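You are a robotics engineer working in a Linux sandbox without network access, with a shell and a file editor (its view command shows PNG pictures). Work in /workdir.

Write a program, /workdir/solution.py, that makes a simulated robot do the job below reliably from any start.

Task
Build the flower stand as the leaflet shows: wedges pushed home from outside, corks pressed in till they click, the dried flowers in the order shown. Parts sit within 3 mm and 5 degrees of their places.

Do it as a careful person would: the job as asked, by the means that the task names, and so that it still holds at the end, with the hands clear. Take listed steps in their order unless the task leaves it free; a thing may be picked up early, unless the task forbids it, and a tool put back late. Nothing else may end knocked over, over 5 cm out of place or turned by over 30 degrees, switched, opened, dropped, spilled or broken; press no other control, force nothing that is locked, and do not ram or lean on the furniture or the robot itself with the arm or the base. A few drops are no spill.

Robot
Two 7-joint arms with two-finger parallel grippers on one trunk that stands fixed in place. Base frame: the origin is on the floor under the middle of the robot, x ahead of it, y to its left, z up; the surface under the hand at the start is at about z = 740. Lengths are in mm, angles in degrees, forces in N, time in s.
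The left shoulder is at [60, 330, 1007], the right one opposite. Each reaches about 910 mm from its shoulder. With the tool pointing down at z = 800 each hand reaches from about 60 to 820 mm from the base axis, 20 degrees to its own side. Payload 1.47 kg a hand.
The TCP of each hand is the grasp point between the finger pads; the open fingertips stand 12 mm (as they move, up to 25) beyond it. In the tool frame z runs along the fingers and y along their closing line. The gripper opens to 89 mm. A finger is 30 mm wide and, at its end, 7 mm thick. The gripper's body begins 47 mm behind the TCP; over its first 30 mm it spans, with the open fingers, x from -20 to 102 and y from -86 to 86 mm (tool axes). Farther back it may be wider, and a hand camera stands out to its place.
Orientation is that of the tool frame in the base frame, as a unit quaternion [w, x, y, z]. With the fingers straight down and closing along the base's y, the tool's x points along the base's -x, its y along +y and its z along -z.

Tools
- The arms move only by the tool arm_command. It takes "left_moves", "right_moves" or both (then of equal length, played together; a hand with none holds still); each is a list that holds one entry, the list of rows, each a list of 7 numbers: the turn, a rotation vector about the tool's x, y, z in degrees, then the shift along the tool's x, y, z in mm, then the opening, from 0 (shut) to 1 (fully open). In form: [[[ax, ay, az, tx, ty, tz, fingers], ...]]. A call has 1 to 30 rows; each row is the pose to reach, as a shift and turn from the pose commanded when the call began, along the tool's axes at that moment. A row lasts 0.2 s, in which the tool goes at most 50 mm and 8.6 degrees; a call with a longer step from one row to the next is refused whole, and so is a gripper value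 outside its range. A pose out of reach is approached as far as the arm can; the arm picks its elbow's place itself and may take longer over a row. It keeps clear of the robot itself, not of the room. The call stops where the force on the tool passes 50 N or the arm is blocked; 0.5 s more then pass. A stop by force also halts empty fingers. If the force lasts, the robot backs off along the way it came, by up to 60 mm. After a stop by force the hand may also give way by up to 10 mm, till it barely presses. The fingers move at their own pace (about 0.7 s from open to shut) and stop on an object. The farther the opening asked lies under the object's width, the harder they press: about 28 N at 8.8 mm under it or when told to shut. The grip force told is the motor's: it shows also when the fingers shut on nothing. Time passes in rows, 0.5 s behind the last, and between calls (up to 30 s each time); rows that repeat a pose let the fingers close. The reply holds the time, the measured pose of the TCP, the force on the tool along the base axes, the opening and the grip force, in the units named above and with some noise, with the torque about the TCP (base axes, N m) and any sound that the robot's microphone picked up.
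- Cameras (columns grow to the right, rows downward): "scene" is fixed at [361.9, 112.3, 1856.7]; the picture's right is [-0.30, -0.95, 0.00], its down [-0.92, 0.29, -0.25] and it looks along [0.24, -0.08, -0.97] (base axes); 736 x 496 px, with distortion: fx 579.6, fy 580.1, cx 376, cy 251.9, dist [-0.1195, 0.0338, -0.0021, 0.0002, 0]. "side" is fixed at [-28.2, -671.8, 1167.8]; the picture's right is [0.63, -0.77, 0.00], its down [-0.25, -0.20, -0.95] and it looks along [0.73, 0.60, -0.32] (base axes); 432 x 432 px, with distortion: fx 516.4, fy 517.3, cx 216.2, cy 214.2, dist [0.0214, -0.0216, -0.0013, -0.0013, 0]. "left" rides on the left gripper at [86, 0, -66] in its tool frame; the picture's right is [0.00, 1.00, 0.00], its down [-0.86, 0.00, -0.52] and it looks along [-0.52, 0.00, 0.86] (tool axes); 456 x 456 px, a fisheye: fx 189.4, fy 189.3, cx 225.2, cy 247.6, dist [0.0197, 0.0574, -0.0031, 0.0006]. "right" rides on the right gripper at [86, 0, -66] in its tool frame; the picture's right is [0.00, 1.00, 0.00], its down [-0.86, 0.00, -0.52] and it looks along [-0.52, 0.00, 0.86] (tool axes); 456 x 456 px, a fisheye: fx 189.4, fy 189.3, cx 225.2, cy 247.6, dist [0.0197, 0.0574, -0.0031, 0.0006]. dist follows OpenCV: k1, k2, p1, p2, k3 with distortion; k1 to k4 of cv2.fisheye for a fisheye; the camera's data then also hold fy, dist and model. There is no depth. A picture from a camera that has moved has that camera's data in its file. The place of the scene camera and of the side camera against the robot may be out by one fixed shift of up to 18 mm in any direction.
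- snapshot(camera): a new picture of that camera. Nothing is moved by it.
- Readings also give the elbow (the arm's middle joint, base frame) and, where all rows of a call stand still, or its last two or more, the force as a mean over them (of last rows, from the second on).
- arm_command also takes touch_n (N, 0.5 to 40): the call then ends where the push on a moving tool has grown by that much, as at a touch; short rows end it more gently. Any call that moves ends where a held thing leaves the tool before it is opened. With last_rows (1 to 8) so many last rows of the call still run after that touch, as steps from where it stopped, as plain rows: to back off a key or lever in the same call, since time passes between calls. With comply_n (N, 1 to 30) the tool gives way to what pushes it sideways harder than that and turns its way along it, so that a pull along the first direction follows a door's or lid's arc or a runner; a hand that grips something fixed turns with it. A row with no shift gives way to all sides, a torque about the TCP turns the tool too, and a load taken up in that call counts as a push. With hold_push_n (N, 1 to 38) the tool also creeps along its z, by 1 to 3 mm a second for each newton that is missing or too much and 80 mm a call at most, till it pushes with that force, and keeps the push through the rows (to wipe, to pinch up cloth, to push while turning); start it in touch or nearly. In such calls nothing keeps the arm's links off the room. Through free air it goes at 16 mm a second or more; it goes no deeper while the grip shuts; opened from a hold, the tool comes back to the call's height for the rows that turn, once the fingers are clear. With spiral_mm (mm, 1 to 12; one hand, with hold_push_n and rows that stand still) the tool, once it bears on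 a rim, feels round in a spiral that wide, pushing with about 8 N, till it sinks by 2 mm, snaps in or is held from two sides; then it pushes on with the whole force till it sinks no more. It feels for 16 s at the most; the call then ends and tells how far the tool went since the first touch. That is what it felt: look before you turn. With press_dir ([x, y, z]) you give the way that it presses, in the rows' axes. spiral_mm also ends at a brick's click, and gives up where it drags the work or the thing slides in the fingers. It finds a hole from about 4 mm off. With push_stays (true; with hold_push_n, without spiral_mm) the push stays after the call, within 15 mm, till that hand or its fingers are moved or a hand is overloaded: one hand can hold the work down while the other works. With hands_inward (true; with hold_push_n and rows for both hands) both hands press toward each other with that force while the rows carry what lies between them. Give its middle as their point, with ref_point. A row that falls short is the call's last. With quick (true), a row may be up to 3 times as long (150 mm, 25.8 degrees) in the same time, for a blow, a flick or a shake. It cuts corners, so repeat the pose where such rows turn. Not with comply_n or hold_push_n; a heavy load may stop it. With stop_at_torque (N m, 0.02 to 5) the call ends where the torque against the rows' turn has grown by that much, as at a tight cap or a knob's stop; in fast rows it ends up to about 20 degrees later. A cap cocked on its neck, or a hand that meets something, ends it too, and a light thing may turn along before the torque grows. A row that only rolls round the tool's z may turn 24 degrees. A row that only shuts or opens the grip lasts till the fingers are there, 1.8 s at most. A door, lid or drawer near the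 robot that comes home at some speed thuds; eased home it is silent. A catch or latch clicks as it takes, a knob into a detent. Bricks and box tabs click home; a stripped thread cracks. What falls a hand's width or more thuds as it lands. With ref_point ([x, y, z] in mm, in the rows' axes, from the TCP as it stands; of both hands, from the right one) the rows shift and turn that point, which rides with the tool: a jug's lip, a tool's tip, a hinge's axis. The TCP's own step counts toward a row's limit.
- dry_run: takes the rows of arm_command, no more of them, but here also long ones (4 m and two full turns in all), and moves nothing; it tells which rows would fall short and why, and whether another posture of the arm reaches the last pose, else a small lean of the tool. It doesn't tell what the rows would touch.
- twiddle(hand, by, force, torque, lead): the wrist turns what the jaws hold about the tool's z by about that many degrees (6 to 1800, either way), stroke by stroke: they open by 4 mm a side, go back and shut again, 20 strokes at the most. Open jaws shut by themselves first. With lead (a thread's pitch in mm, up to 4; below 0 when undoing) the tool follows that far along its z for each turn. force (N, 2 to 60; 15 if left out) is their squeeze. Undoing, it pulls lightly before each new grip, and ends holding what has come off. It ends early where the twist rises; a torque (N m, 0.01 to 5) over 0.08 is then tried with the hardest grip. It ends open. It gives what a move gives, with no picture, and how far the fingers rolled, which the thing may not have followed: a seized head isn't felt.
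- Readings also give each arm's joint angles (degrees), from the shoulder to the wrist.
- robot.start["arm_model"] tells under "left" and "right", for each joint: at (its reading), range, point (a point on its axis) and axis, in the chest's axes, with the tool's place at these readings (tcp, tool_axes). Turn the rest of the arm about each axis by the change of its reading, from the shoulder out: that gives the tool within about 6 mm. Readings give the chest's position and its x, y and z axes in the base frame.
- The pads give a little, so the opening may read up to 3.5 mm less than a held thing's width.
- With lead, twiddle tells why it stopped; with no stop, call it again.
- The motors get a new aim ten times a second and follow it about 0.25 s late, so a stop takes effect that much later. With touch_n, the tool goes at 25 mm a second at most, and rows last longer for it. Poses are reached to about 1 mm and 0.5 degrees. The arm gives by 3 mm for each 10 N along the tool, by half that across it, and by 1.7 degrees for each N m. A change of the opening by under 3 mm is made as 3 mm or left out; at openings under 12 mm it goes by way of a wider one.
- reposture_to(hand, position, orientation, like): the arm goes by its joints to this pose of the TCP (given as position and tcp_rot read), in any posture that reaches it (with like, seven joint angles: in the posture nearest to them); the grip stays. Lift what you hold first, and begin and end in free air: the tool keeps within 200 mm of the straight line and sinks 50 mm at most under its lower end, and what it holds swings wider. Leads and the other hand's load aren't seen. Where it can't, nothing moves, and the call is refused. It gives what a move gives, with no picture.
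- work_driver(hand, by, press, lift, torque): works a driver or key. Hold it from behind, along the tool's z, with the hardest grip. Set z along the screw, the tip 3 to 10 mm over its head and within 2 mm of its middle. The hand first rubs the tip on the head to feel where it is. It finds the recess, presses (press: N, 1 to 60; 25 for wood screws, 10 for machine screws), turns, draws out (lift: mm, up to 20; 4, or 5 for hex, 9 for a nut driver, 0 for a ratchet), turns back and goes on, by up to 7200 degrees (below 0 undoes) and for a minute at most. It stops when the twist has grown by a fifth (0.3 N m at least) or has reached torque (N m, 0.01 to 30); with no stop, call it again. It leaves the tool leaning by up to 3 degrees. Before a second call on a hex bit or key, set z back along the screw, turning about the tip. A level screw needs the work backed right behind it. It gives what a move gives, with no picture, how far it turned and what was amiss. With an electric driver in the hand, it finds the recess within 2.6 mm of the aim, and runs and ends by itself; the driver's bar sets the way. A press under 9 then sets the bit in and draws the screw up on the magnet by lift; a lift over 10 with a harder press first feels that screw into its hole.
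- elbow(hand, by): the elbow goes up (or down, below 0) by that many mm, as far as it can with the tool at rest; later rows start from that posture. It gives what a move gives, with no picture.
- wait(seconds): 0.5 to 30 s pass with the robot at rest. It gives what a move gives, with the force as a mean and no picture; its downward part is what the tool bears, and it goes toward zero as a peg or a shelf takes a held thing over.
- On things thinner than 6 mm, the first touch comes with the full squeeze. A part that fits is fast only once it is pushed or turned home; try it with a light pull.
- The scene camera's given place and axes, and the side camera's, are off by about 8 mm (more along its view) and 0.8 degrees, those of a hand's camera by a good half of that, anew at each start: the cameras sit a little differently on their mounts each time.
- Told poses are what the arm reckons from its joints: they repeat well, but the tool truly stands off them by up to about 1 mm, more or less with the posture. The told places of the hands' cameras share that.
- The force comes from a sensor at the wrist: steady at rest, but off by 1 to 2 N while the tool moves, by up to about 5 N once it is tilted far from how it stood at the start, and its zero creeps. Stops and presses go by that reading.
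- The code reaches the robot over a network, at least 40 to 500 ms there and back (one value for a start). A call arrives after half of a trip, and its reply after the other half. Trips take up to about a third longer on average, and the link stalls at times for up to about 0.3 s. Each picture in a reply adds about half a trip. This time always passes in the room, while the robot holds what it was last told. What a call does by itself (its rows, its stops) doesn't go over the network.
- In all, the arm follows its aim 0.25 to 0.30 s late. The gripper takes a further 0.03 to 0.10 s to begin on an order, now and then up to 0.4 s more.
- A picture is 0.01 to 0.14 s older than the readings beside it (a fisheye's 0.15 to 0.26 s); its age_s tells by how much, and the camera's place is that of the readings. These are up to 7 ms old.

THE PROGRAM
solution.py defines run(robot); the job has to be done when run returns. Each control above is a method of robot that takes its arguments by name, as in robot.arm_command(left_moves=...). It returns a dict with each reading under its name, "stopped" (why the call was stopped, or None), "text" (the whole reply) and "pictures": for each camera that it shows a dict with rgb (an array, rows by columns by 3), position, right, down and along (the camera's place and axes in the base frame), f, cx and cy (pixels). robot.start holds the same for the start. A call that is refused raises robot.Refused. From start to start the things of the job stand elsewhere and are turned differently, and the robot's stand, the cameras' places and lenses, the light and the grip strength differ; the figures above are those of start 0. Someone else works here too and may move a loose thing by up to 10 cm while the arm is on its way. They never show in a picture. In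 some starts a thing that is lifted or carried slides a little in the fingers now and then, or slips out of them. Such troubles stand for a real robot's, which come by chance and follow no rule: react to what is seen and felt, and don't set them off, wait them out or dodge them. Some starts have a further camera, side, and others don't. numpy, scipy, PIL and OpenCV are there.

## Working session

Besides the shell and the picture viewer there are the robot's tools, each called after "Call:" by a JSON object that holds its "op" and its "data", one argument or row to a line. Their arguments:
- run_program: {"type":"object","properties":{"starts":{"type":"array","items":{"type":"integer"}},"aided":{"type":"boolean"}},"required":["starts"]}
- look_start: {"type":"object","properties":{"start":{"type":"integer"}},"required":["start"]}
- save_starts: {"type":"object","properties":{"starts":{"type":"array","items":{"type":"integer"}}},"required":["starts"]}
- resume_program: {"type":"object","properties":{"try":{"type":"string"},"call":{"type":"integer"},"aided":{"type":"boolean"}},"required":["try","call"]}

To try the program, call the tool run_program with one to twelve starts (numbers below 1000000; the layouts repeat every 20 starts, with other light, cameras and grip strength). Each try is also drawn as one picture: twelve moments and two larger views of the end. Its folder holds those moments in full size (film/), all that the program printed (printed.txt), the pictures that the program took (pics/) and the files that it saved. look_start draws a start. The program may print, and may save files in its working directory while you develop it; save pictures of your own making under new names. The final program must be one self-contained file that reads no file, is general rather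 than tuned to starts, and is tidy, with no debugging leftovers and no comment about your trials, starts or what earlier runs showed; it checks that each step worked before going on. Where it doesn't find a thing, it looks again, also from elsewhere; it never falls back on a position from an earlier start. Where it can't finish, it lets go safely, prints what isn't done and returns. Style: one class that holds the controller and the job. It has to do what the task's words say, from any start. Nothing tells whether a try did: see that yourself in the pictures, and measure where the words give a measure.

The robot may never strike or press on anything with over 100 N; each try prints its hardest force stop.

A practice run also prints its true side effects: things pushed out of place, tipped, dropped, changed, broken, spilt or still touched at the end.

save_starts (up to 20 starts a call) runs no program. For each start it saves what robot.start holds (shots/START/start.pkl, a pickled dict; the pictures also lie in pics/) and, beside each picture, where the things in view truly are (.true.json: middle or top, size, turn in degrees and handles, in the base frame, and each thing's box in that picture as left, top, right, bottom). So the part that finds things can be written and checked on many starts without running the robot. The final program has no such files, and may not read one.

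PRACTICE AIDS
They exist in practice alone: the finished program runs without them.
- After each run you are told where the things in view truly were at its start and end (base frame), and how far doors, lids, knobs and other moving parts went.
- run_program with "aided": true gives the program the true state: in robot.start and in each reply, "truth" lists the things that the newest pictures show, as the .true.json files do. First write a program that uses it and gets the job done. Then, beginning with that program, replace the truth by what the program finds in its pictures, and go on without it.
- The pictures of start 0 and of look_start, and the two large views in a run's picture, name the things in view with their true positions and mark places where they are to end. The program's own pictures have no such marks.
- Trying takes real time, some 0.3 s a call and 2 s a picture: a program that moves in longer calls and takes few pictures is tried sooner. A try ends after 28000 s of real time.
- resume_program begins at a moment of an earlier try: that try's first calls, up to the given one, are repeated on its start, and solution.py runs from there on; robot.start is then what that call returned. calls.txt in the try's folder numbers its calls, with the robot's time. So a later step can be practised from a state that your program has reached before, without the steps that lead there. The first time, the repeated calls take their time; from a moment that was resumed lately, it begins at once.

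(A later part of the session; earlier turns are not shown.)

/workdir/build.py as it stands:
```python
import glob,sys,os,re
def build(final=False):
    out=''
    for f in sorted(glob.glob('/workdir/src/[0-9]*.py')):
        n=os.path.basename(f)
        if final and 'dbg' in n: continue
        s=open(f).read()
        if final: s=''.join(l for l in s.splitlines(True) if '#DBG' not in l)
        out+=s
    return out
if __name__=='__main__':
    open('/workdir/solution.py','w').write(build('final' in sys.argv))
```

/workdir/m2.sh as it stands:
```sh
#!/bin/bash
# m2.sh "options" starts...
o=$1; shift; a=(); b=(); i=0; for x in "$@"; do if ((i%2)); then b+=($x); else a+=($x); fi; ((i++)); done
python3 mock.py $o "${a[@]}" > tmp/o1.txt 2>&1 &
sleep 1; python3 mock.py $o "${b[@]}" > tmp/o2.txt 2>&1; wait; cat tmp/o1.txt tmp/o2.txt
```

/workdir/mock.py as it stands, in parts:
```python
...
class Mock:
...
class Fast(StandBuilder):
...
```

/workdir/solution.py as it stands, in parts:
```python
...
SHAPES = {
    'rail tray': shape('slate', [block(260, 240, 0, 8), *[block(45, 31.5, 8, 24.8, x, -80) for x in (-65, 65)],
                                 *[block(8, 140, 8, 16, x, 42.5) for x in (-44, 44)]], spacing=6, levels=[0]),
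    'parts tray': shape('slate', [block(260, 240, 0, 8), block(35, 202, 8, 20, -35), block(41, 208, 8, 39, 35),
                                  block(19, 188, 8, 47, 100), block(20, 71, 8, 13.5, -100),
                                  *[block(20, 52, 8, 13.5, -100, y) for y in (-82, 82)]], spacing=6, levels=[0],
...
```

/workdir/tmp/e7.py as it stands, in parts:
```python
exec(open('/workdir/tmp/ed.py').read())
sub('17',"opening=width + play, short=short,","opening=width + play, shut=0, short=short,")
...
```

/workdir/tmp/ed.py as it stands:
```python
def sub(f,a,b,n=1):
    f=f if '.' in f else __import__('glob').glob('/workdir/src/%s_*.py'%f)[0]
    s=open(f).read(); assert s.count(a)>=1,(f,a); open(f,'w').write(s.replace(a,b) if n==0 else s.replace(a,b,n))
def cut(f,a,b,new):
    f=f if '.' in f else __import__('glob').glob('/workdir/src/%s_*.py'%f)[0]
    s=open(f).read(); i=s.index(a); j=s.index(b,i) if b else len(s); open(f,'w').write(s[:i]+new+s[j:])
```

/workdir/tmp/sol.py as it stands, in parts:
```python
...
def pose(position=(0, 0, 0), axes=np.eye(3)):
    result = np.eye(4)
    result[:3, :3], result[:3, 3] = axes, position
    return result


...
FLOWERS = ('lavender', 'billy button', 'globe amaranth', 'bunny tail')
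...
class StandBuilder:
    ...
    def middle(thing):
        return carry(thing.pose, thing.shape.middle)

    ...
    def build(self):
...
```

```bash
cd /workdir; cat src/52_track.py
```

```text
    def lose(self, thing):
        thing.last, thing.was = self.middle(thing), thing.pose
        thing.pose, thing.seat, thing.clear = None, None, False

    def look(self, hand):
        picture = self.robot.snapshot(camera=hand)['pictures'][hand]
        return self.take_view(hand, picture)

    def look_from(self, hand, tool):
        self.travel(hand, tool)
        return self.look(hand)

    def survey(self):
        """Looks over the whole table with both hands for all that is lost, each time from other places."""
        if self.surveys == 6:
            self.setbacks = np.inf
            raise RuntimeError(', '.join(thing.kind for thing in self.things if thing.pose is None) + ' not found')
        self.surveys += 1
        views = [self.take_view(hand, picture) for hand, picture in self.state.get('pictures', {}).items()
                 if hand in HANDS]
        for hand, side in zip(HANDS, (1, -1)):
            self.openings[hand] = WIDEST
            scatter = (self.surveys > 1) * self.random.uniform(-50, 50, SURVEY_ROUND.shape) * (1, 1, 0)
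            for offset in SURVEY_ROUND * (1, side, 1) + scatter:
                tool = tool_pose(SURVEYED[hand] + offset, heading(-offset), 6) @ shift(-86, 0, 66)
                if self.postures(hand, [tool])[1][0] < np.inf:
                    views.append(self.look_from(hand, tool))
        self.keep('survey', views)  #DBG
        if self.plinth.pose is None and not self.stand()[1:]:
            self.calibrate(views)
        self.recheck(views)
        self.find_lost(views, np.zeros(3), np.inf)
        for thing in self.things:
            if thing.pose is None and 'tray' in thing.kind:
                thing.pose = thing.was
        self.breadth += [y for thing in self.known() for y in carry(thing.pose, thing.shape.corners)[:, 1]]
        self.note_seats()
        self.report('survey', self.things)  #DBG

    def follow_tray(self, tray, views):
        """Fits a tray anew, for it may have been pushed, and with it what lies on it; one pushed far is lost."""
        found, corners = Record(**vars(tray)), tray.shape.corners
        free = freedom([found], tray.pose, (6, 6, 0.05), (0.02, 0.02, 2))
        borne = self.agreement(self.fit([found], views, [free], SHADE_STAGES, self.known(tray)), [found])
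        self.log('tray', tray.kind, np.round([borne], 2), (found.pose - tray.pose)[:3, 3].round(1))  #DBG
        if borne < 0.2 and self.surveys < 3:
            self.lose(tray)
        elif borne > 0.35 and norm(carry(found.pose, corners) - carry(tray.pose, corners)).max() > 3.5:
            to_tray = inverse(tray.pose)
            for thing in self.known(*self.stand()):
                if np.abs(carry(to_tray, self.middle(thing))[:2]).max() < 120:
                    thing.pose = found.pose @ to_tray @ thing.pose

    def recheck(self, views):
        """Loses those things that the views show not to be where they were."""
        for thing in self.obstacles():
            if not among(thing, self.stand()) and self.fill(thing, views) < -0.2:
                self.log('gone', thing.kind, self.fill(thing, views))  #DBG
                self.lose(thing)

    def inspect(self, sought):
        """Looks closely, from three sides, at the place where a thing was lost, for it and for others lost near by."""
        place, sought.last = sought.last, None
        place[2] = min(place[2], max(TABLE, self.relief(self.obstacles())[-1].ravel()[cells(place)]) + 30)
        hand, tools = self.vantages(HANDS, place, 3)
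        views = [self.look_from(hand, tool) for tool in tools]
        self.keep('inspect', views, place=place)  #DBG
        for tray in self.known():
            if 'tray' in tray.kind and norm(self.middle(tray) - place) < 200:
                self.follow_tray(tray, views)
        self.recheck(views)
        lost = [thing for thing in self.things if thing.pose is None and thing.kind not in FLAT_THINGS]
        near = [thing for thing in lost
                if thing is sought or thing.last is not None and norm((thing.last - place)[:2]) < 140]
        self.find_lost(views, place, 140, [thing.kind for thing in near])
        for thing in lost:
            thing.clear = thing.pose is not None and norm(self.middle(thing) - place) < 60
            if thing.pose is not None or thing.last is not None and norm((thing.last - place)[:2]) < 60:
                thing.last = None
        self.note_seats()
        self.report('inspect', lost)  #DBG

    def confirm(self, thing, view):
        """Fits a thing anew just before it is taken, and makes sure that it still is where it was."""
        before, others = thing.pose, self.known(thing)
        if thing.level:
            free = freedom([thing], pose(self.middle(thing)), (2.5, 2.5, 0.3), (0.03, 0.03, 3))
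        elif thing.kind in FLOWERS:
            free = freedom([thing], thing.pose @ shift(z=25), 0.7, (1, 1, 0.1))
        else:
            free = freedom([thing], pose(self.middle(thing)), 1, 1)
        self.keep('confirm', [view], thing=thing)  #DBG
        samples = self.fit([thing], [view], [free], STAGES if thing.shape.colour != 'slate' else FINE_STAGES, others)
        thing.edges, thing.fill = self.agreement(samples, [thing]), self.fill(thing, [view])
        self.log('confirm', thing.kind, 'edges %.2f fill %.2f moved %.1f' % (thing.edges, thing.fill, apart(before, thing.pose)))  #DBG
        self.report('confirm', [thing])  #DBG
        faint = thing.clear or thing.kind == 'tube'
        doubtful = thing.edges < (0.35 if not faint else 0.3 if thing.fill < -0.1 else 0.18)
        if doubtful or norm(carry(before, thing.shape.middle) - self.middle(thing)) > 4:
            self.lose(thing)
            self.recheck([view])
            raise RuntimeError(f'the {thing.kind} is not where it was')

    # ------------------------------------------------------------ keeping track of the stand

    def nominal(self, kind, seat, short=0.0):
        """The pose of a part in its seat, or so far short of it, by the plinth alone."""
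        return self.plinth.pose @ STEPS[kind].seats[seat] @ pose(short * unit(STEPS[kind].entry))

    def holder(self, kind, seat):
        """The part of the stand that takes a part in this seat."""
        return min([thing for thing in self.stand() if thing.kind == STEPS[kind].into] or [self.plinth],
                   key=lambda thing: apart(thing.pose, self.nominal(kind, seat)))

    def seat_pose(self, kind, seat, short=0.0):
        """The pose of a part in its seat, or so far short of it, by the part that takes it."""
        holder = self.holder(kind, seat)
        off = pose() if holder is self.plinth else holder.pose @ inverse(self.nominal(holder.kind, holder.seat))
        return off @ self.nominal(kind, seat, short)

    def free_seats(self, kind):
        taken = [thing.seat for thing in self.of_kind(kind)]
        return [seat for seat in range(len(STEPS[kind].seats)) if seat not in taken]

    @staticmethod
    def sits(thing, off):
        """Whether a thing that stands off a seat so is in it; a wedge may droop, with just its tip in the slot."""
        if thing.kind == 'wedge':
            return (np.abs(carry(off, (-24, 0, 3.5)) - (-17, 0, 5)) < (13, 5, 8)).all() and off.diagonal().min() > 0.9
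        slack = 9 if thing.kind in ('tube', *FLOWERS) else 4.5
        return norm(carry(off, thing.shape.middle) - thing.shape.middle) < slack and off[2, 2] > 0.99

    def note_seats(self):
        """Counts those things to the stand that were found in a seat."""
        for thing in self.obstacles():
            if thing.kind in STEPS and thing.seat is None and self.plinth.pose is not None:
                for seat in self.free_seats(thing.kind):
                    off = inverse(self.nominal(thing.kind, seat)) @ thing.pose
                    if self.sits(thing, off):
                        thing.seat, thing.pose = seat, self.nominal(thing.kind, seat)
                        if thing.kind == 'wedge':
                            thing.short, thing.home = max(0, off[0, 3]), thing.home and off[0, 3] < 2

    def fit_stand(self, place, views, stages, taken=None):
        """Fits the stand to the views from this pose of the plinth, and with it the load if it is taken so."""
        parts, before = self.stand(), [thing.pose for thing in self.things]
        self.plinth.pose = pose((*place[:2, 3], TABLE)) @ turn(Z, heading(place[:, 0]))
        for thing in parts[1:]:
            thing.pose = self.nominal(thing.kind, thing.seat, thing.short)
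        freedoms = [freedom(parts, self.plinth.pose, (4, 4, 0.5), (0.15, 0.15, 3))]
        freedoms += [freedom([thing], thing.pose, *STEPS[thing.kind].slack) for thing in parts[1:]]
        freedoms += [freedom([view], None, 0.7, 0.15) for view in views[1:]]
        if taken is not None:
            thing, tool = self.load.thing, self.tool(self.load.hand)
            thing.pose, parts = tool @ inverse(taken), parts + [thing]
            freedoms.append(freedom([thing], tool @ shift(z=15), (0.6, 0.4, 0.6), (0.3, 0.5, 0.3)))
        samples = self.fit(parts, views, freedoms, stages, self.known(*parts))
        result = Record(score=self.agreement(samples, parts), parts=parts, poses=[thing.pose for thing in parts],
                        edges=[self.agreement(samples, [thing]) for thing in parts], taken=taken,
                        seen=[sum(edges.trust.sum() for edges in samples if edges.thing is thing) for thing in parts])
        for thing, old in zip(self.things, before):
            thing.pose = old
        return result

    def search_stand(self, views):
        """The pose of the plinth, some way from where it was, in which the whole stand best matches the views."""
        parts, poses = self.stand()[:7], self.plinth.pose[None]
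        for view in views:
            self.cover(view, [])
        for size, count in ((70, 1500), (25, 100), (10, 50), (4, 50)):
            steps = size * self.random.normal(size=(count * len(poses), 3))
            poses = np.repeat(poses, count, 0) @ motions(steps * (1, 1, 0), steps * (0, 0, 0.4))
            gains = sum(self.silhouette(thing.shape, poses @ inverse(self.plinth.pose) @ thing.pose, views, 2)[0]
                        for thing in parts)
            poses = poses[np.argsort(-gains)[:6]]
        return poses[0]

    def slid_grasp(self, views, stages):
        """How the load sits in the hand if it is free to have slid and swung between the fingers."""
        thing, tool = Record(**vars(self.load.thing)), self.tool(self.load.hand)
        free = freedom([thing], tool @ shift(z=15), (4, 0.4, 4), (0.4, 8, 0.4))
        self.fit([thing], views, [free], stages, self.obstacles())
        return inverse(thing.pose) @ tool

    def sight(self, views, *guesses):
        """Finds the stand, and what a hand holds, precisely; returns whether enough of the stand was in view."""
        self.keep('sight', views, guesses=guesses)  #DBG
        start, taken = self.plinth.pose, self.load.taken if self.load else None
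        fits = [self.fit_stand(place, views, FINE_STAGES, taken) for place in (start, *guesses)]
        if self.load and sum(fits[0].seen[:-1]) < 60:
            self.log('sight skipped', round(sum(fits[0].seen[:-1])))  #DBG
            return False
        for searching in (False, True):
            best = max(fits, key=lambda fit: fit.score)
            if not searching or best.score < 0.4:
                place = self.fit_stand(self.search_stand(views) if searching else start, views, WIDE_STAGES).poses[0]
                fits.append(self.fit_stand(place, views, FINE_STAGES, taken))
                fits[-1].score -= 0.01 + 5 / (sum(fits[-1].seen) + 5)
        best = max(fits, key=lambda fit: fit.score)
        for by_one_hole in LOOK_ALIKES['rail'] * (not self.free_seats('dark rail')):
            fits.append(self.fit_stand(best.poses[0] @ by_one_hole, views, FINE_STAGES, taken))
            fits[-1].score -= 0.02 + 5 / (sum(fits[-1].seen) + 5)
        best = max(fits, key=lambda fit: fit.score)
        if self.load and self.load.thing.kind not in FLOWERS:
            slid = max((self.fit_stand(best.poses[0], views, FINE_STAGES, self.slid_grasp(views, stages))
                        for stages in (WIDE_STAGES, SHADE_STAGES)), key=lambda fit: fit.edges[-1])
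            self.log('slid', '%.2f %.2f' % (best.edges[-1], slid.edges[-1]), (slid.poses[-1] - best.poses[-1])[:3, 3].round(1), turn_between(best.poses[-1], slid.poses[-1]).round(1))  #DBG
            plain = slid.seen[-1] > (50 if self.load.thing.kind == 'post' else 15)
            if plain and slid.edges[-1] > best.edges[-1] + (0.1 if self.load.missed else 0.2):
                best = slid
        self.log('sight', ' '.join('%.2f' % fit.score for fit in fits), 'SLID' * (best.taken is not taken), 'moved %.1f' % apart(start, best.poses[0]), ' '.join('%s %.2f/%d' % (thing.kind[:4], e, n) for thing, e, n in zip(best.parts, best.edges, best.seen)))  #DBG
        if best.score < 0.25:
            raise RuntimeError('the stand is not to be made out')
        for thing, place, edges, seen in zip(best.parts, best.poses, best.edges, best.seen):
            thing.pose, thing.edges, thing.seen = place, edges, seen
        if self.load:
            self.load.grasp.pose, self.load.taken = inverse(best.poses[-1]) @ self.tool(self.load.hand), best.taken
        self.report('sight', [best.parts[0], best.parts[-1]])  #DBG
        return True

    def is_missing(self, thing, views, closely):
        """Whether the views speak against a part being in its seat; glass is too faint there to tell."""
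        if thing.kind in FLOWERS:
            free = freedom([thing], thing.pose, *STEPS[thing.kind].slack)
            thing.edges = self.agreement(self.fit([thing], views, [free], STAGES, self.known(thing)), [thing])
        fill = self.fill(thing, views)
        if thing.kind == 'tube' or not closely:
            return thing.kind != 'tube' and fill < -0.45 and thing.edges < 0.2
        return (thing.edges < 0.3 and fill < -0.1 or thing.edges < 0.47 and fill < -0.45
                or thing.kind == 'post' and thing.edges < 0.18 and thing.seen > 25)

    def check_seated(self, things, views):
        """Makes sure that these parts are to be seen in their seats, unless a closer look has just shown that."""
        self.sight(views)
        missing = [thing for thing in things if self.is_missing(thing, views, len(things) == 1) and not thing.clear]
        self.log('check', ' '.join('%s %.2f/%.2f' % (thing.kind[:4], thing.edges, self.fill(thing, views)) for thing in things))  #DBG
        for thing in things:
            thing.clear = False
        for thing in missing:
            self.lose(thing)
        if missing:
            raise RuntimeError(f'the {missing[0].kind} is not in its seat')
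```

```bash
cd /workdir; W=260 ./lg.py m 27 1000 1110 | head -60; grep -n "def drop" -A22 mock.py | cut -c1-260; grep -n "def vantages" -A32 src/*.py | cut -d- -f2- | cut -c1-200
```

```text
1002 #423 l r18 [620. -190. 870.7] l74 w 16.0
#424Ll 1006 #425 l r14 t3 [677.3 -183.2 854.2] l74 w 16.0
1007 #426 l r1 [677.1 -183.3 854.] l74 w 3.0
1008 #427 l r3 [677.3 -183.2 859.] l74 w 3.0
 lifted [0 0 0] [0 0 0] twist 0.00
1010 #428 l r5 [677.3 -183.2 898.9] l74 w 3.0
 MOCK slipped lavender
1011 #429 l r7 [677.3 -183.2 898.9] l74 w 0 left the tool
1012 SETBACK the lavender slipped out of the fingers
1014 #430 l r4 [677.2 -183.3 974.3] l74 w 0.0
1017 #431 l repost [700.8 214.1 1097.8] l59 w 0.0
1019 #432 l repost [483.4 466.9 1124.5] l34 w 0.0
1022 #433 l repost [260. 460. 1080.] l0 w 0.0
1023 #434 r r1 [260. -459.9 1080.1] l0 w 89.0
 REFUSED right [260. -460. 1080.] [485. -367. 1102.] [8. -53. -23. 135. -18. 96. 27.] [2. -12. -8. 108. 3. 81. 60.] 2
1026 #435 r r8 [485. -366.6 1101.8] l5 w 89.0
1028 #436 r repost [688.3 -228.6 970.2] l25 w 89.0
#437Lr 1034 #438 r r24 [678. -186.6 976.7] l0 w 89.0
#439Lr 1041 #440 r r24 [650.8 -162.7 970.4] l25 w 89.0
#441Lr  SETBACK no camera gets a view
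1042 #442 r r1 [650.5 -162.5 970.5] l25 w 89.0
1045 #443 r repost [483.3 -428.3 1058.3] l23 w 89.0
1048 #444 r repost [260. -460. 1080.] l0 w 89.0
1054 #445 l r24 [543.7 128.8 973.5] l6 w 89.0
#446Ll 1058 #447 l r11 [663.5 163.6 973.2] l6 w 89.0
#448Ll 1062 #449 l r14 [626.8 284.4 973.3] l6 w 89.0
#450Ll 1066 #451 l r12 [634.4 350.5 973.3] l6 w 89.0
#452Ll 1070 #453 l r12 [508.9 462.4 973.1] l6 w 89.0
#454Ll 1074 #455 r r14 [472. -293.1 1038.4] l4 w 89.0
1078 #456 r r14 [508.8 -105.3 973.1] l6 w 89.0
#457Lr 1082 #458 r r14 [674.4 -176.2 973.4] l6 w 89.0
#459Lr 1085 #460 r r10 [635.4 -271.1 973.4] l6 w 89.0
#461Lr 1090 #462 r r14 [664.9 -402.1 973.3] l6 w 89.0
#463Lr 1094 #464 r r13 [538.9 -386.6 973.5] l6 w 89.0
#465Lr  SETBACK no camera gets a view
1100 #466 l r22 [525.5 309.8 972.3] l1 w 89.0
1105 #467 l r22 [499.2 172.9 973.5] l6 w 89.0
#468Ll 1109 #469 l r12 [621.6 197.8 973.4] l6 w 89.0
#470Ll 143:    def drop(s,t):
144-        m=t.shape; ups=(m.rests[:,None]@m.symmetries)[...,2,:3].reshape(-1,3)
145-        if len(m.symmetries)>2: ups=(m.rests@turn(Z,180-heading(t.pose[2])))[:,2,:3]
146-        up=ups[np.argmax(ups@t.pose[2,:3])]
147-        if t.kind in('tube',*FLOWERS): up=ups[1]
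148-        t.pose=about(carry(t.pose,m.middle),tip_onto(t.pose[:3,:3]@up,Z))@t.pose; t.pose=moved(t.pose,Z*(TABLE-carry(t.pose,m.corners)[:,2].min())); t.level=True
149-        free=s.k.free_table([o for o in s.things if o is not t])
150-        for r in np.linspace(0,200,400):
151-            P=moved(t.pose,np.r_[s.rng.normal(size=2)*r,0])
152-            if free[cells(carry(P,m.cloud[::3]))].min()>3: t.pose=P; break
153-    def fingers(s,h,w):
154-        T=s.T[h]; H=s.held if s.held and s.held.hand==h else None
155-        if H:
156-            if w<=s.w[h]: return
157-            s.held=None; t=H.all[0]
158-            if H.drag: s.plinth.pose=moved(s.plinth.pose,Z*(TABLE-s.plinth.pose[2,3]))
159-            else:
160-                ns=s.near_seat(t,t.pose)
161-                if ns:
162-                    t.seat=ns[0]; t.home=False; t.pose=s.plinth.pose@STEPS[t.kind].seats[ns[0]]@shift(ns[1]*(t.kind=='wedge'))
163-                    if t.kind in FLOWERS: t.pose=t.pose@turn(X,1.5)
164-                    if t.kind=='wedge' and ns[1]>16: t.seat=None; s.drop(t); s.note('wedge fell')
165-                else:
src/55_plan.py:176:    def vantages(self, hands, point, count, leans=(0, 25), backs=(55, 80, 115, 160, 210)):
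177-        """A hand and poses of its tool from which it sees the point closely and from different sides."""
178-        rows = np.array([(yaw, lean, back) for yaw in range(0, 360, 20) for lean in leans for back in backs])
179-        tools = np.array([tool_pose(point, yaw, lean) @ shift(-20, 0, -back) for yaw, lean, back in rows])
180-        rays = carry_all(tools, np.array([[86, 0, -66]]))[:, 0] - point
181-        heights, cloud = self.relief(self.obstacles())[-1], gripper_cloud(WIDEST, 0)
182-        clear = self.headroom(np.maximum(heights, self.safe_height() - 20), tools, cloud) > 20
183-        hidden = self.depth(point, unit(rays), self.obstacles(), 2.0) < norm(rays)
184-        choices = []
185-        for hand in hands:
186-            costs = rows[:, 2] / 25 + 6 * hidden + self.reach_costs(hand, tools, heights)
187-            costs = np.where(clear, costs + self.random.random(len(rows)), np.inf)
188-            joints = self.postures(hand, tools)[0]
189-            chosen, total = [], 0
190-            for _ in range(count):
191-                chosen, total = chosen + [costs.argmin()], total + costs.min()
192-                costs = costs + np.interp(unit(rays) @ unit(rays[chosen[-1]]), (0.6, 0.96, 1), (0, 9, 24))
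193-            chosen.sort(key=lambda k: joints[k, 6] * -np.sign(self.joints(hand)[6]))
194-            choices.append((total, hand, tools[chosen]))
195-        total, hand, tools = min(choices, key=lambda choice: choice[0])
196-        if total == np.inf:
197-            raise RuntimeError('no camera gets a view')
198-        self.openings[hand] = WIDEST
199-        return hand, tools
200-
201-    def site_costs(self, sites, free, shunned):
202-        """How unhandy it is to build with the plinth at each of the poses; it should keep off the shunned things."""
203-        parts, rails = (min(HANDS, key=lambda hand: norm(self.shoulder(hand) - self.middle(self.of_kind(kind)[0])))
204-                        if self.of_kind(kind)[0].pose is not None else side
205-                        for kind, side in (('parts tray', 'right'), ('dark rail', 'left')))
206-        row = carry_all(sites, np.array([(x, ROW_Y, 0) for x in (-135, 0, 135)]))
207-        reaches = np.c_[norm((row - self.shoulder(parts))[..., :2]) - 640,
208-                        norm((row[:, 1] - self.shoulder(rails))[:, :2]) - 650]
```

```bash
cd /workdir; grep -n "vantages" src/*.py mock.py | cut -c1-220; sed -n '/def find_lost/,/^$/p' src/45_find.py; grep -n "fast" mock.py | cut -c1-300
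```

```text
src/52_track.py:66:        hand, tools = self.vantages(HANDS, place, 3)
src/55_plan.py:176:    def vantages(self, hands, point, count, leans=(0, 25), backs=(55, 80, 115, 160, 210)):
src/60_job.py:331:        hand, tools = self.vantages(HANDS, carry(self.plinth.pose, (0, -15, 90)), 2, (25, 45), (115, 160, 210))
1:"""kinematic mock.  usage: mock.py [fast] [trouble] starts..."""
43:    def __init__(s,n,fast,trouble):
44:        s.rng=np.random.default_rng(n); s.fast=fast; s.trouble=trouble; s.warn=[]
49:            s.k.take_view(h,s.lens[h]); s.mount[h]=s.k.mounts[h]; s.true[h]=s.mount[h]@pose(s.rng.normal(size=3)*2.5*(not fast))@turn(s.rng.normal(size=3)*.3*(not fast),1)
59:        if s.fast: return l
197:        if not s.fast or 1: P=[start]+[moved(p,s.rng.normal(size=3)*.15) for p in P[1:]]
286:    fast='fast' in sys.argv; trouble='trouble' in sys.argv
289:        m=Mock(n,fast,trouble); m.b=b=(Fast if fast else StandBuilder)(m)
```

```bash
cd /workdir; grep -n "def find_lost" -A45 src/*.py | cut -d- -f3- | cut -c1-200; grep -n "class Fast" -A50 mock.py | cut -c1-260
```

```text
src/50_world.py:28:    def find_lost(self, views, around, reach, kinds=KIT):
        """Searches the views, within reach of a place, for the things whose whereabouts are unknown."""
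        for view in views:
            self.cover(view, self.known())
        for kind in dict.fromkeys(kinds):
            lost = [thing for thing in self.of_kind(kind) if thing.pose is None]
            found = self.as_laid_out(kind, views) if lost and kind in LAID_OUT else []
            if lost and not found:
                found = self.search(kind, len(lost), views, self.known(), self.search_points(kind, around, reach))
            for thing, match in zip(lost, found):
                thing.pose, thing.level = match.pose, match.level

    def as_laid_out(self, kind, views):
        """The thing in its place on the tray, if the views show it there."""
        holder, places = LAID_OUT[kind]
        holder, fits = self.of_kind(holder)[0], []
        for place in places * (holder.pose is not None):
            thing = Record(kind=kind, shape=SHAPES[kind], pose=holder.pose @ place, level=kind not in FLOWERS)
            if thing.level:
                free, stages = freedom([thing], thing.pose, (1, 0.6, 0.1), (0.1, 0.05, 0.5)), STAGES[2:]
            else:
                free, stages = freedom([thing], thing.pose @ shift(z=25), 0.3, (2, 2, 0.1)), STAGES
            fits.append(self.rate(thing, self.best_views(views, self.middle(thing), 5), free, stages, self.known()))
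            self.log('laid out', kind, 'fill %.2f edges %.2f' % (thing.fill, thing.edges))  #DBG
        found = [thing for thing in sorted(fits, key=lambda thing: -thing.score) if thing.edges > 0.22
                 and (thing.fill > 0.2 or kind == 'sign' or thing.level and thing.edges > 0.38)][:1]
        for view in views:
            self.cover(view, found, afresh=False)
        return found

    def sight_fingers(self, hand, views):
        """Shifts a camera on its mount till the open fingers lie where its pictures show them."""
        black = 1 - 2 * np.minimum(np.max([view.shades[..., 0] for view in views], 0), 1)
        fingers, nothing = Record(pose=pose(), shape=OPEN_FINGERS), Record(pose=shift(z=-1000), shape=OPEN_FINGERS)
        fits = [(0.3, self.mounts[hand])]
        for aside in (0, -10, 10):
            view = Record(pose=moved(self.mounts[hand], aside * Y), lens=views[0].lens, rgb=views[0].rgb,
                          colours={'black': black}, gripper=nothing)
            samples = self.fit([fingers], [view], [freedom([view], None, 6, 0.01)], OUTLINE_STAGES)
            fits.append((self.agreement(samples, [fingers]), view.pose))
        mount = max(fits, key=lambda fit: fit[0])[1]
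        self.log('fingers', hand, np.round([fit[0] for fit in fits], 2), (inverse(self.mounts[hand]) @ mount)[:3, 3].round(1))  #DBG
        for view in views:
            view.pose = view.pose @ inverse(self.mounts[hand]) @ mount
        self.mounts[hand] = mount

255:class Fast(StandBuilder):
256-    def twin(s,t): return s.robot.things[[t is o for o in s.things].index(True)]
257-    def take(s,t):
258-        o=s.twin(t); P=o.pose@t.shape.symmetries
259-        if t.pose is not None and len(P)>2: P=[o.pose@turn(Z,heading((inverse(o.pose)@t.pose)[:,0]))]
260-        t.pose=P[0] if t.pose is None else max(P,key=lambda p:np.trace(p[:3,:3].T@t.pose[:3,:3])); t.level=o.level
261-    def calibrate(s,v): s.edge=s.robot.edge
262-    def follow_tray(s,t,v): pass
263-    def recheck(s,v):
264-        for t in s.obstacles():
265-            if not among(t,s.stand()) and apart(t.pose,s.twin(t).pose)>10: s.lose(t)
266-    def fill(s,t,v): return 1 if apart(t.pose,s.twin(t).pose)<10 else -1
267-    def find_lost(s,*a):
268-        for t in s.things:
269-            if t.pose is None: s.take(t)
270-    def confirm(s,t,v):
271-        b=t.pose; s.take(t)
272-        if apart(b,t.pose)>4: s.lose(t); raise RuntimeError('moved')
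273-    def sight(s,v,*g):
274-        s.take(s.plinth)
275-        for t in s.stand(): t.edges=1
276-        for t in s.stand()[1:]: t.pose=s.twin(t).pose if t.kind=='wedge' else s.nominal(t.kind,t.seat)
277-        if s.load: s.take(s.load.thing); s.load.grasp.pose=inverse(s.load.thing.pose)@s.tool(s.load.hand)
278-        return True
279-    def keep(s,*a,**k): s.truth=[]
280-    def is_missing(s,t,v,c): return s.fill(t,v)<0
281-    def report(s,*a): pass
282-    def next_step(s):
283-        if s.setbacks>(12 if s.robot.trouble else 5): s.setbacks=np.inf; raise RuntimeError('mock limit')
284-        return StandBuilder.next_step(s)
285-if __name__=='__main__':
286-    fast='fast' in sys.argv; trouble='trouble' in sys.argv
287-    for n in [int(a) for a in sys.argv[1:] if a.isdigit()]:
288-        d=f'/workdir/tmp/mock{n}'; os.makedirs(d,exist_ok=True); os.chdir(d); t0=time.time()
289-        m=Mock(n,fast,trouble); m.b=b=(Fast if fast else StandBuilder)(m)
290-        if 'signdrop' in sys.argv: t=m.things[-1]; t.pose=pose((600,0,760))@turn(Z,m.rng.uniform(0,360))@turn(X,90); m.drop(t)
291-        try: b.build()
292-        except Exception: print(traceback.format_exc()[-900:])
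293-        L=open('log.txt').read().splitlines()
294-        print(f'== {n}: sim {m.t:.0f}s cpu {m.used:.0f} real {time.time()-t0:.0f} calls {b.calls} missing',[t.kind for t in m.things if t.kind in STEPS and (t.seat is None or t.kind in('wedge','cork') and not t.home)],'out',[round(float((inverse(m.plinth.p
295-        print('   ',' | '.join(m.warn[:14])); print('   ',' | '.join(l.replace('SETBACK ','').strip() for l in L if 'SETBACK' in l)[:600],flush=True)
```

```bash
cd /workdir; ls -la tmp/mock27; tail -5 tmp/mock27/log.txt | cut -c1-300; cat > tmp/t40.py <<'E'
import sys,os
sys.argv=['mock.py']
exec(open('/workdir/mock.py').read().split("if __name__")[0])
os.chdir('/workdir/tmp/mock27')
m=Mock(27,True,True); m.b=b=Fast(m)
step=b.next_step
def lim():
    if b.setbacks>=2 and b.state['time']>1030:
        b.setbacks=np.inf; raise RuntimeError('x')
    return step()
b.next_step=lim
b.build()
for t in m.things:
    if t.kind in FLOWERS or 'tray' in t.kind: print(t.kind,b.middle(t).round(),t.pose[:3,2].round(2))
E
time python3 tmp/t40.py
```

```text
total 68
drwxr-xr-x  2 agent agent  4096 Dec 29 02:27 .
drwxr-xr-x 42 agent agent  4096 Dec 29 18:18 ..
-rw-r--r--  1 agent agent 57639 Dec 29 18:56 log.txt
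1317.2    #560 look right
1317.2 SETBACK no camera gets a view
1317.2 SETBACK lavender not found
1322.4    #561 l rows18 [ 259.8  459.9 1079.9] lean 0 J [  8 -54 -23 136 -18  96  27] F [0, 0, 0] T [0, 0, 0] w 89.0  
1326.7    #562 r rows17 [ 259.9 -460.2 1080.3] lean 0 J [  3 -52 -20 136 -16  94  24] F [0, 0, 0] T [0, 0, 0] w 89.0  
Not done: lavender, billy button, globe amaranth, bunny tail, sign (x).
rail tray [604. 405. 753.] [ 0. -0.  1.]
parts tray [ 593. -161.  763.] [0. 0. 1.]
lavender [ 800. -232.  747.] [0.61 0.79 0.04]
billy button [690. -69. 879.] [0.02 0.02 1.  ]
globe amaranth [ 700. -236.  879.] [0.02 0.03 1.  ]
bunny tail [ 693. -124.  886.] [0.02 0.03 1.  ]
real	1m28.572s
user	1m25.146s
sys	0m3.357s
```

```bash
cd /workdir; grep -n "def safe_height" -A12 src/*.py | cut -d- -f3-; cat src/32_move.py
```

```text
src/32_move.py:117:    def safe_height(self):
        """The height to keep above while things stand in unknown places."""
        heights = [thing.shape.corners[:, 2].max() + 25 for thing in self.things if thing.pose is None]
        return TABLE + max(heights, default=0)

    def nearness(self, hand, joints):
        """For each posture of this arm, how far it is from the other arm."""
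        bones = []
        for side, angles in ((hand, joints), (other_hand(hand), self.joints(other_hand(hand))[None])):
            frame, tcp, _, points = self.forward(side, angles)
            camera = tcp + frame @ (95, 0, -60)
            chain = np.stack([points[:, 3], points[:, 5], tcp - 200 * frame[..., 2], tcp, camera], 1)
            bones.append(np.concatenate([chain[:, 1:] + share * (chain[:, :-1] - chain[:, 1:])

    # ------------------------------------------------------------ moving

    def tool(self, hand):
        axes = Rotation.from_quat(np.roll(self.state[hand + '_tcp_rot'], -1)).as_matrix()
        return pose(self.state[hand + '_position'], axes)

    def joints(self, hand):
        return np.array(self.state[hand + '_joint angles'])

    def width(self, hand):
        return self.state[hand + '_grip_width']

    def force(self, hand):
        return np.array(self.state[hand + '_wrist_force'])

    def torque(self, hand):
        return np.array(self.state[hand + '_wrist_torque'])

    def command(self, control, **arguments):
        """Makes a call that moves the robot, and follows what the hand holds."""
        self.state = control(**arguments)
        self.after_call(control, arguments)  #DBG
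        self.clicked |= any(sound in str(self.state.get('heard')) for sound in ('snap', 'click'))
        if self.load:
            hand, thing = self.load.hand, self.load.thing
            if 'left the tool' in (self.state['stopped'] or ''):
                self.state = {**self.robot.wait(seconds=1), 'stopped': self.state['stopped']}
            thing.pose = self.tool(hand) @ inverse(self.load.grasp.pose)
            if self.width(hand) < 1.4:
                self.load = None
                self.lose(thing)
                raise RuntimeError(f'the {thing.kind} slipped out of the fingers')
            if self.width(hand) < self.load.grasp.least - 1:
                self.load.grasp.least, self.load.handicap = 0, 60
                raise RuntimeError(f'the {thing.kind} has turned in the fingers')

    def go(self, hand, *goals, pace=44.0, **options):
        """Moves the tool straight from goal to goal, by so many mm a row; returns how far it ends from the last."""
        steps, last = [], self.tool(hand)
        for goal in goals:
            count = int(max(apart(last, goal) / pace, norm(turn_between(last, goal)) / 7.8)) + 1
            steps, last = steps + [blend(last, goal, (k + 1) / count) for k in range(count)], goal
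        steps += [last] * (len(steps) > 1 and not options)
        for some in np.array_split(steps, (len(steps) + 25) // 26):
            start = self.tool(hand)
            rows = [[*turn_between(start, step), *(inverse(start) @ step)[:3, 3], self.openings[hand] / WIDEST]
                    for step in some]
            self.command(self.robot.arm_command, **{hand + '_moves': [np.round(rows, 3).tolist()]}, **options)
            if self.state['stopped'] or apart(self.tool(hand), some[-1]) > 5:
                break
        return apart(self.tool(hand), last)

    def grip(self, hand, opening):
        self.openings[hand] = opening
        self.go(hand, self.tool(hand))

    def feel(self, hand, force, *goals):
        """Goes slowly from goal to goal till the tool meets something; returns how far it ends from the last."""
        return self.go(hand, *goals, pace=5, touch_n=force)

    def push_down(self, hand, force, aside=np.zeros(3), **options):
        tool = self.tool(hand)
        self.go(hand, *[moved(tool, aside * share) for share in (0.4, 0.8, 1, 1)], hold_push_n=force,
                press_dir=(-tool[2, :3]).round(4).tolist(), **options)

    def ground(self):
        """A height map of the table, the leaflet and the arms' mounts, with room for whatever stands beside the kit."""
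        x, y = (np.arange(size) + corner for size, corner in zip(MAP_SIZE, MAP_CORNER))
        leaflet = max(self.edge, 400) + EDGE_TO_LEAFLET
        slope = TABLE + 1.7 * (x - leaflet)
        ahead = np.select([x < 175, x < self.edge - 3, x < leaflet + 35], [TABLE, 0, TABLE], slope)
        beside = np.select([y < min(self.breadth, default=-500) - 100, y > max([395, *self.breadth]) + 200],
                           [TABLE + 60, 2000], 0)
        heights = np.maximum(ahead[:, None].astype(np.float32), beside.astype(np.float32))
        for hand in HANDS:
            cv2.circle(heights, (self.shoulder(hand)[:2] - MAP_CORNER)[::-1].astype(int).tolist(), 115, 1090, -1)
        return heights.ravel()

    def relief(self, things):
        """Height maps of the ground and these things; each has them wider by a further margin."""
        heights = self.ground()
        for thing in things:
            points = carry(thing.pose, thing.shape.cloud).astype(np.float32)
            np.maximum.at(heights, cells(points), points[:, 2])
        maps = [cv2.morphologyEx(heights.reshape(MAP_SIZE), cv2.MORPH_CLOSE, np.ones((3, 3)))]
        for size in (3, 5, 7, 13):
            maps.append(cv2.dilate(maps[-1], cv2.getStructuringElement(cv2.MORPH_ELLIPSE, (size, size))))
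        return maps

    @staticmethod
    def headroom(heights, poses, cloud):
        """For each pose, how far the cloud stays above the height map."""
        points = carry_all(np.asarray(poses, np.float32), cloud)
        return (points[..., 2] - heights.ravel()[cells(points)]).min(1)

    def arm_room(self, heights, hand, joints):
        """For each posture, how far the wrist and the forearm, which bows out to one side, stay above the heights."""
        _, _, axes, points = self.forward(hand, joints)
        elbows, wrists, outward = points[:, [3]], points[:, [5]], axes[:, [5]] * (1 if hand == 'left' else -1)
        points = np.concatenate([wrists + share * (elbows - wrists) + bow * outward + ARM_GIRTH
                                 for share, bow in FOREARM], 1)
        return (points[..., 2] - heights.ravel()[cells(points)]).min(1)

    def bulk(self, hand):
        """Points on the gripper and on what it holds, in the tool's frame."""
        loaded = self.load and self.load.hand == hand
        widths = round(self.width(hand)), round(self.width(hand) if loaded else self.openings[hand])
        cloud = gripper_cloud(max(widths), min(widths))
        if loaded:
            cloud = np.r_[cloud, carry(inverse(self.load.grasp.pose), self.load.thing.shape.cloud[::5])]
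        return cloud.astype(np.float32)

    def obstacles(self):
        return self.known(self.load.thing) if self.load else self.known()

    def safe_height(self):
        """The height to keep above while things stand in unknown places."""
        heights = [thing.shape.corners[:, 2].max() + 25 for thing in self.things if thing.pose is None]
        return TABLE + max(heights, default=0)

    def nearness(self, hand, joints):
        """For each posture of this arm, how far it is from the other arm."""
        bones = []
        for side, angles in ((hand, joints), (other_hand(hand), self.joints(other_hand(hand))[None])):
            frame, tcp, _, points = self.forward(side, angles)
            camera = tcp + frame @ (95, 0, -60)
            chain = np.stack([points[:, 3], points[:, 5], tcp - 200 * frame[..., 2], tcp, camera], 1)
            bones.append(np.concatenate([chain[:, 1:] + share * (chain[:, :-1] - chain[:, 1:])
                                         for share in (0, 0.33, 0.67)], 1))
        return norm(bones[0][:, :, None] - bones[1][0]).min((1, 2))

    def ascent(self, hand, start, joints):
        """Poses and postures straight above this one; higher up they draw in where the arm is too short."""
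        inward = unit((self.shoulder(hand) - start[:3, 3]) * (1, 1, 0))
        poses, postures, pulls = [start], [joints], np.array([0, 8, 16, 28])
        for step in range(12):
            options = [moved(poses[-1], 25 * Z + pull * inward) for pull in pulls]
            found, strain = self.postures(hand, options, postures[-1])
            best = np.argmin(strain + (0.1 if step > 1 else 2) * pulls)
            if np.isinf(strain[best]) or poses[-1][2, 3] > 1150:
                break
            poses, postures = poses + [options[best]], postures + [found[best]]
        return np.array(poses), np.array(postures)

    def route(self, hand, goal, by_rows):
        """The way to a pose: up, across as low as is clear, and down; by rows if no joint has to swing far."""
        (joints,), (strain,) = self.postures(hand, [goal])
        if np.isinf(strain):
            raise RuntimeError('a pose is out of reach')
        ups, leaving = self.ascent(hand, self.tool(hand), self.joints(hand))
        downs, coming = self.ascent(hand, goal, joints)
        heights, cloud, routes = self.relief(self.obstacles())[-1], self.bulk(hand), []
        cramped = self.headroom(heights, ups, cloud).min() < 0
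        lowest = [carry_all(poses, cloud)[..., 2].min(1) for poses in (ups, downs)]
        for level in self.safe_height() + np.arange(0, 400, 15):
            up, down = (min(np.searchsorted(low, level), len(low) - 1) for low in lowest)
            postures, change = np.linspace(leaving[up], coming[down], 41), np.abs(coming[down] - leaving[up])
            across = self.tool_poses(hand, postures)
            across[:, :3, 3] += np.linspace((ups[up] - across[0])[:3, 3], (downs[down] - across[-1])[:3, 3], 41)
            room = min(self.headroom(heights, across, cloud).min(), self.arm_room(heights, hand, postures).min() + 10)
            plain = by_rows and postures[:, 5].min() > 15 and change[2] < 25 and change[4] < 70 and abs(joints[6]) < 160
            routes.append(Record(room=room, plain=plain, up=ups[:up + 1], across=across, down=downs[down::-1],
                                 postures=np.r_[postures, coming[:down]], cramped=cramped))
            if room > (15 if plain else 35):
                break
        return max(routes, key=lambda route: route.room)

    def follow(self, hand, *goals):
        """Goes by rows through free air; returns whether the hand got there, and backs off if it met something."""
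        if not goals or self.go(hand, *goals) < 4:
            return True
        if 'force' in (self.state['stopped'] or '') or norm(self.force(hand)) > 8:
            self.go(hand, moved(self.tool(hand), 40 * Z), pace=15)
            raise RuntimeError('the hand met something on its way')
        return False

    def swing(self, hand, poses, postures):
        """Goes through these poses by the joints, in pieces that are nearly straight; by rows where that is refused."""
        points = poses[:, :3, 3]
        stray = norm(points - np.linspace(points[0], points[-1], len(points))).max()
        marks = np.linspace(0, len(poses) - 1, 2 + int(np.sqrt(stray / 35))).astype(int)
        for first, last in zip(marks, marks[1:]):
            try:
                self.command(self.robot.reposture_to, hand=hand, position=points[last].tolist(),
                             orientation=np.roll(Rotation.from_matrix(poses[last, :3, :3]).as_quat(), 1).tolist(),
                             like=postures[last].tolist())
            except self.robot.Refused:
                self.log('REFUSED', hand, points[first].round(), points[last].round(), self.joints(hand).round(), postures[last].round(), len(marks) - 1)  #DBG
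                self.follow(hand, *thin_out(poses[first:last + 1]))
            if apart(self.tool(hand), poses[last]) > 15:
                break

    def travel(self, hand, goal, by_rows=True):
        """Takes the hand to a pose in free air; where things stand close, it rises before the fingers open wider."""
        route = self.route(hand, goal, by_rows)
        if goal is not AT_EASE[hand]:
            if route.room < 0:
                self.rest(hand)
                raise RuntimeError('there is no clear way')
            if self.nearness(hand, route.postures).min() < ARMS_APART:
                self.rest(other_hand(hand))
        if route.cramped and self.openings[hand] > self.width(hand) + 4:
            opening, self.openings[hand] = self.openings[hand], max(self.width(hand), 0)
            self.follow(hand, *thin_out(route.up))
            self.openings[hand], route.up = opening, route.up[-1:]
        up, across, down = map(thin_out, (route.up, route.across, route.down))
        if route.plain:
            if not self.follow(hand, *up, route.up[-1], *across, route.down[0], *down, goal):
                self.travel(hand, goal, False)
            return
        self.follow(hand, *up or route.up)
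        self.swing(hand, route.across, route.postures)
        if apart(self.tool(hand), route.down[0]) > 5 or not self.follow(hand, *down):
            raise RuntimeError('the hand did not get there')

    def rest(self, hand):
        if apart(self.tool(hand), AT_EASE[hand]) > 20:
            self.travel(hand, AT_EASE[hand])
```

```bash
cd /workdir; python3 - <<'E'
exec(open('/workdir/tmp/ed.py').read())
sub('55','backs=(55, 80, 115, 160, 210)):','backs=(55, 80, 115, 160, 210, 240)):')
E
python3 build.py; ./py - <<'E'
exec(open('/workdir/solution.py').read())
for k,s in SHAPES.items(): print(k, s.corners[:,2].max())
E
time ./m2.sh "fast trouble" 27 30 31 32 33 34 | cut -c1-500
```

```text
rail tray 24.8
parts tray 47.0
plinth 22.0
dark rail 10.0
pale rail 10.0
post 108.0
wedge 20.0
tube 92.0
cork 11.0
lavender 163.67
billy button 142.82
globe amaranth 143.81
bunny tail 155.73
sign 30.0
The flower stand is built.
== 27: sim 1347s cpu 86 real 107 calls 549 missing [] out [-0.0, -0.3] parks 4
    174 moved plinth
    192.1 the stand or the load has moved
The flower stand is built.
== 31: sim 1157s cpu 73 real 90 calls 498 missing [] out [-0.1, 0.1] parks 3
    51 moved post | 89 HIT plinth/post [557. -30. 851.] | 729 slid cork | 850 slipped billy button | 912 HIT gripper/bunny tail [ 768. -214.  858.] | 938 HIT gripper/table [ 797. -385.  769.]
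    98.4 moved | 850.5 the billy button slipped out of the fingers | 1094.4 there is no clear way
The flower stand is built.
== 33: sim 1195s cpu 100 real 120 calls 497 missing [] out [0.2, -0.1] parks 4
    552 moved tube | 615 slid tube | 914 slipped cork
    553.0 moved | 914.6 the cork slipped out of the fingers
The flower stand is built.
== 30: sim 895s cpu 54 real 70 calls 402 missing [] out [-0.1, -0.2] parks 1
    213 moved tube | 688 slid lavender | 689 HIT load/parts tray [ 733. -238.  864.]
    
The flower stand is built.
== 32: sim 1362s cpu 91 real 110 calls 566 missing [] out [0.2, -0.0] parks 6
    97 moved post | 157 dropped tube 17 | 392 moved wedge | 552 OPEN HIT gripper/table | 720 fell short right [ 735. -543.  914.] [-18.  65.  -0.  24.  -0.  90.   2.] | 858 slid tube | 919 slid tube
    
The flower stand is built.
== 34: sim 939s cpu 47 real 62 calls 423 missing [] out [-0.2, -0.3] parks 0
    253 moved wedge | 576 slid cork
    
real	5m16.822s
user	8m59.722s
sys	0m13.588s
```

```bash
cd /workdir; python3 build.py; python3 tmp/lint.py; rm -rf src_bak11; cp -r src src_bak11; grep -n "backs=" solution.py; tail -5 solution.py
```

```text
once: ['run', '__init__']
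2304 lines
1831:    def vantages(self, hands, point, count, leans=(0, 25), backs=(55, 80, 115, 160, 210, 240)):
    except Exception:
        builder.log(traceback.format_exc())
        print('CRASH', traceback.format_exc()[-300:])
    builder.log('END cpu %.0f' % time.process_time())
    print('t', builder.state['time'], 'setbacks', open('log.txt').read().count('SETBACK'))
```

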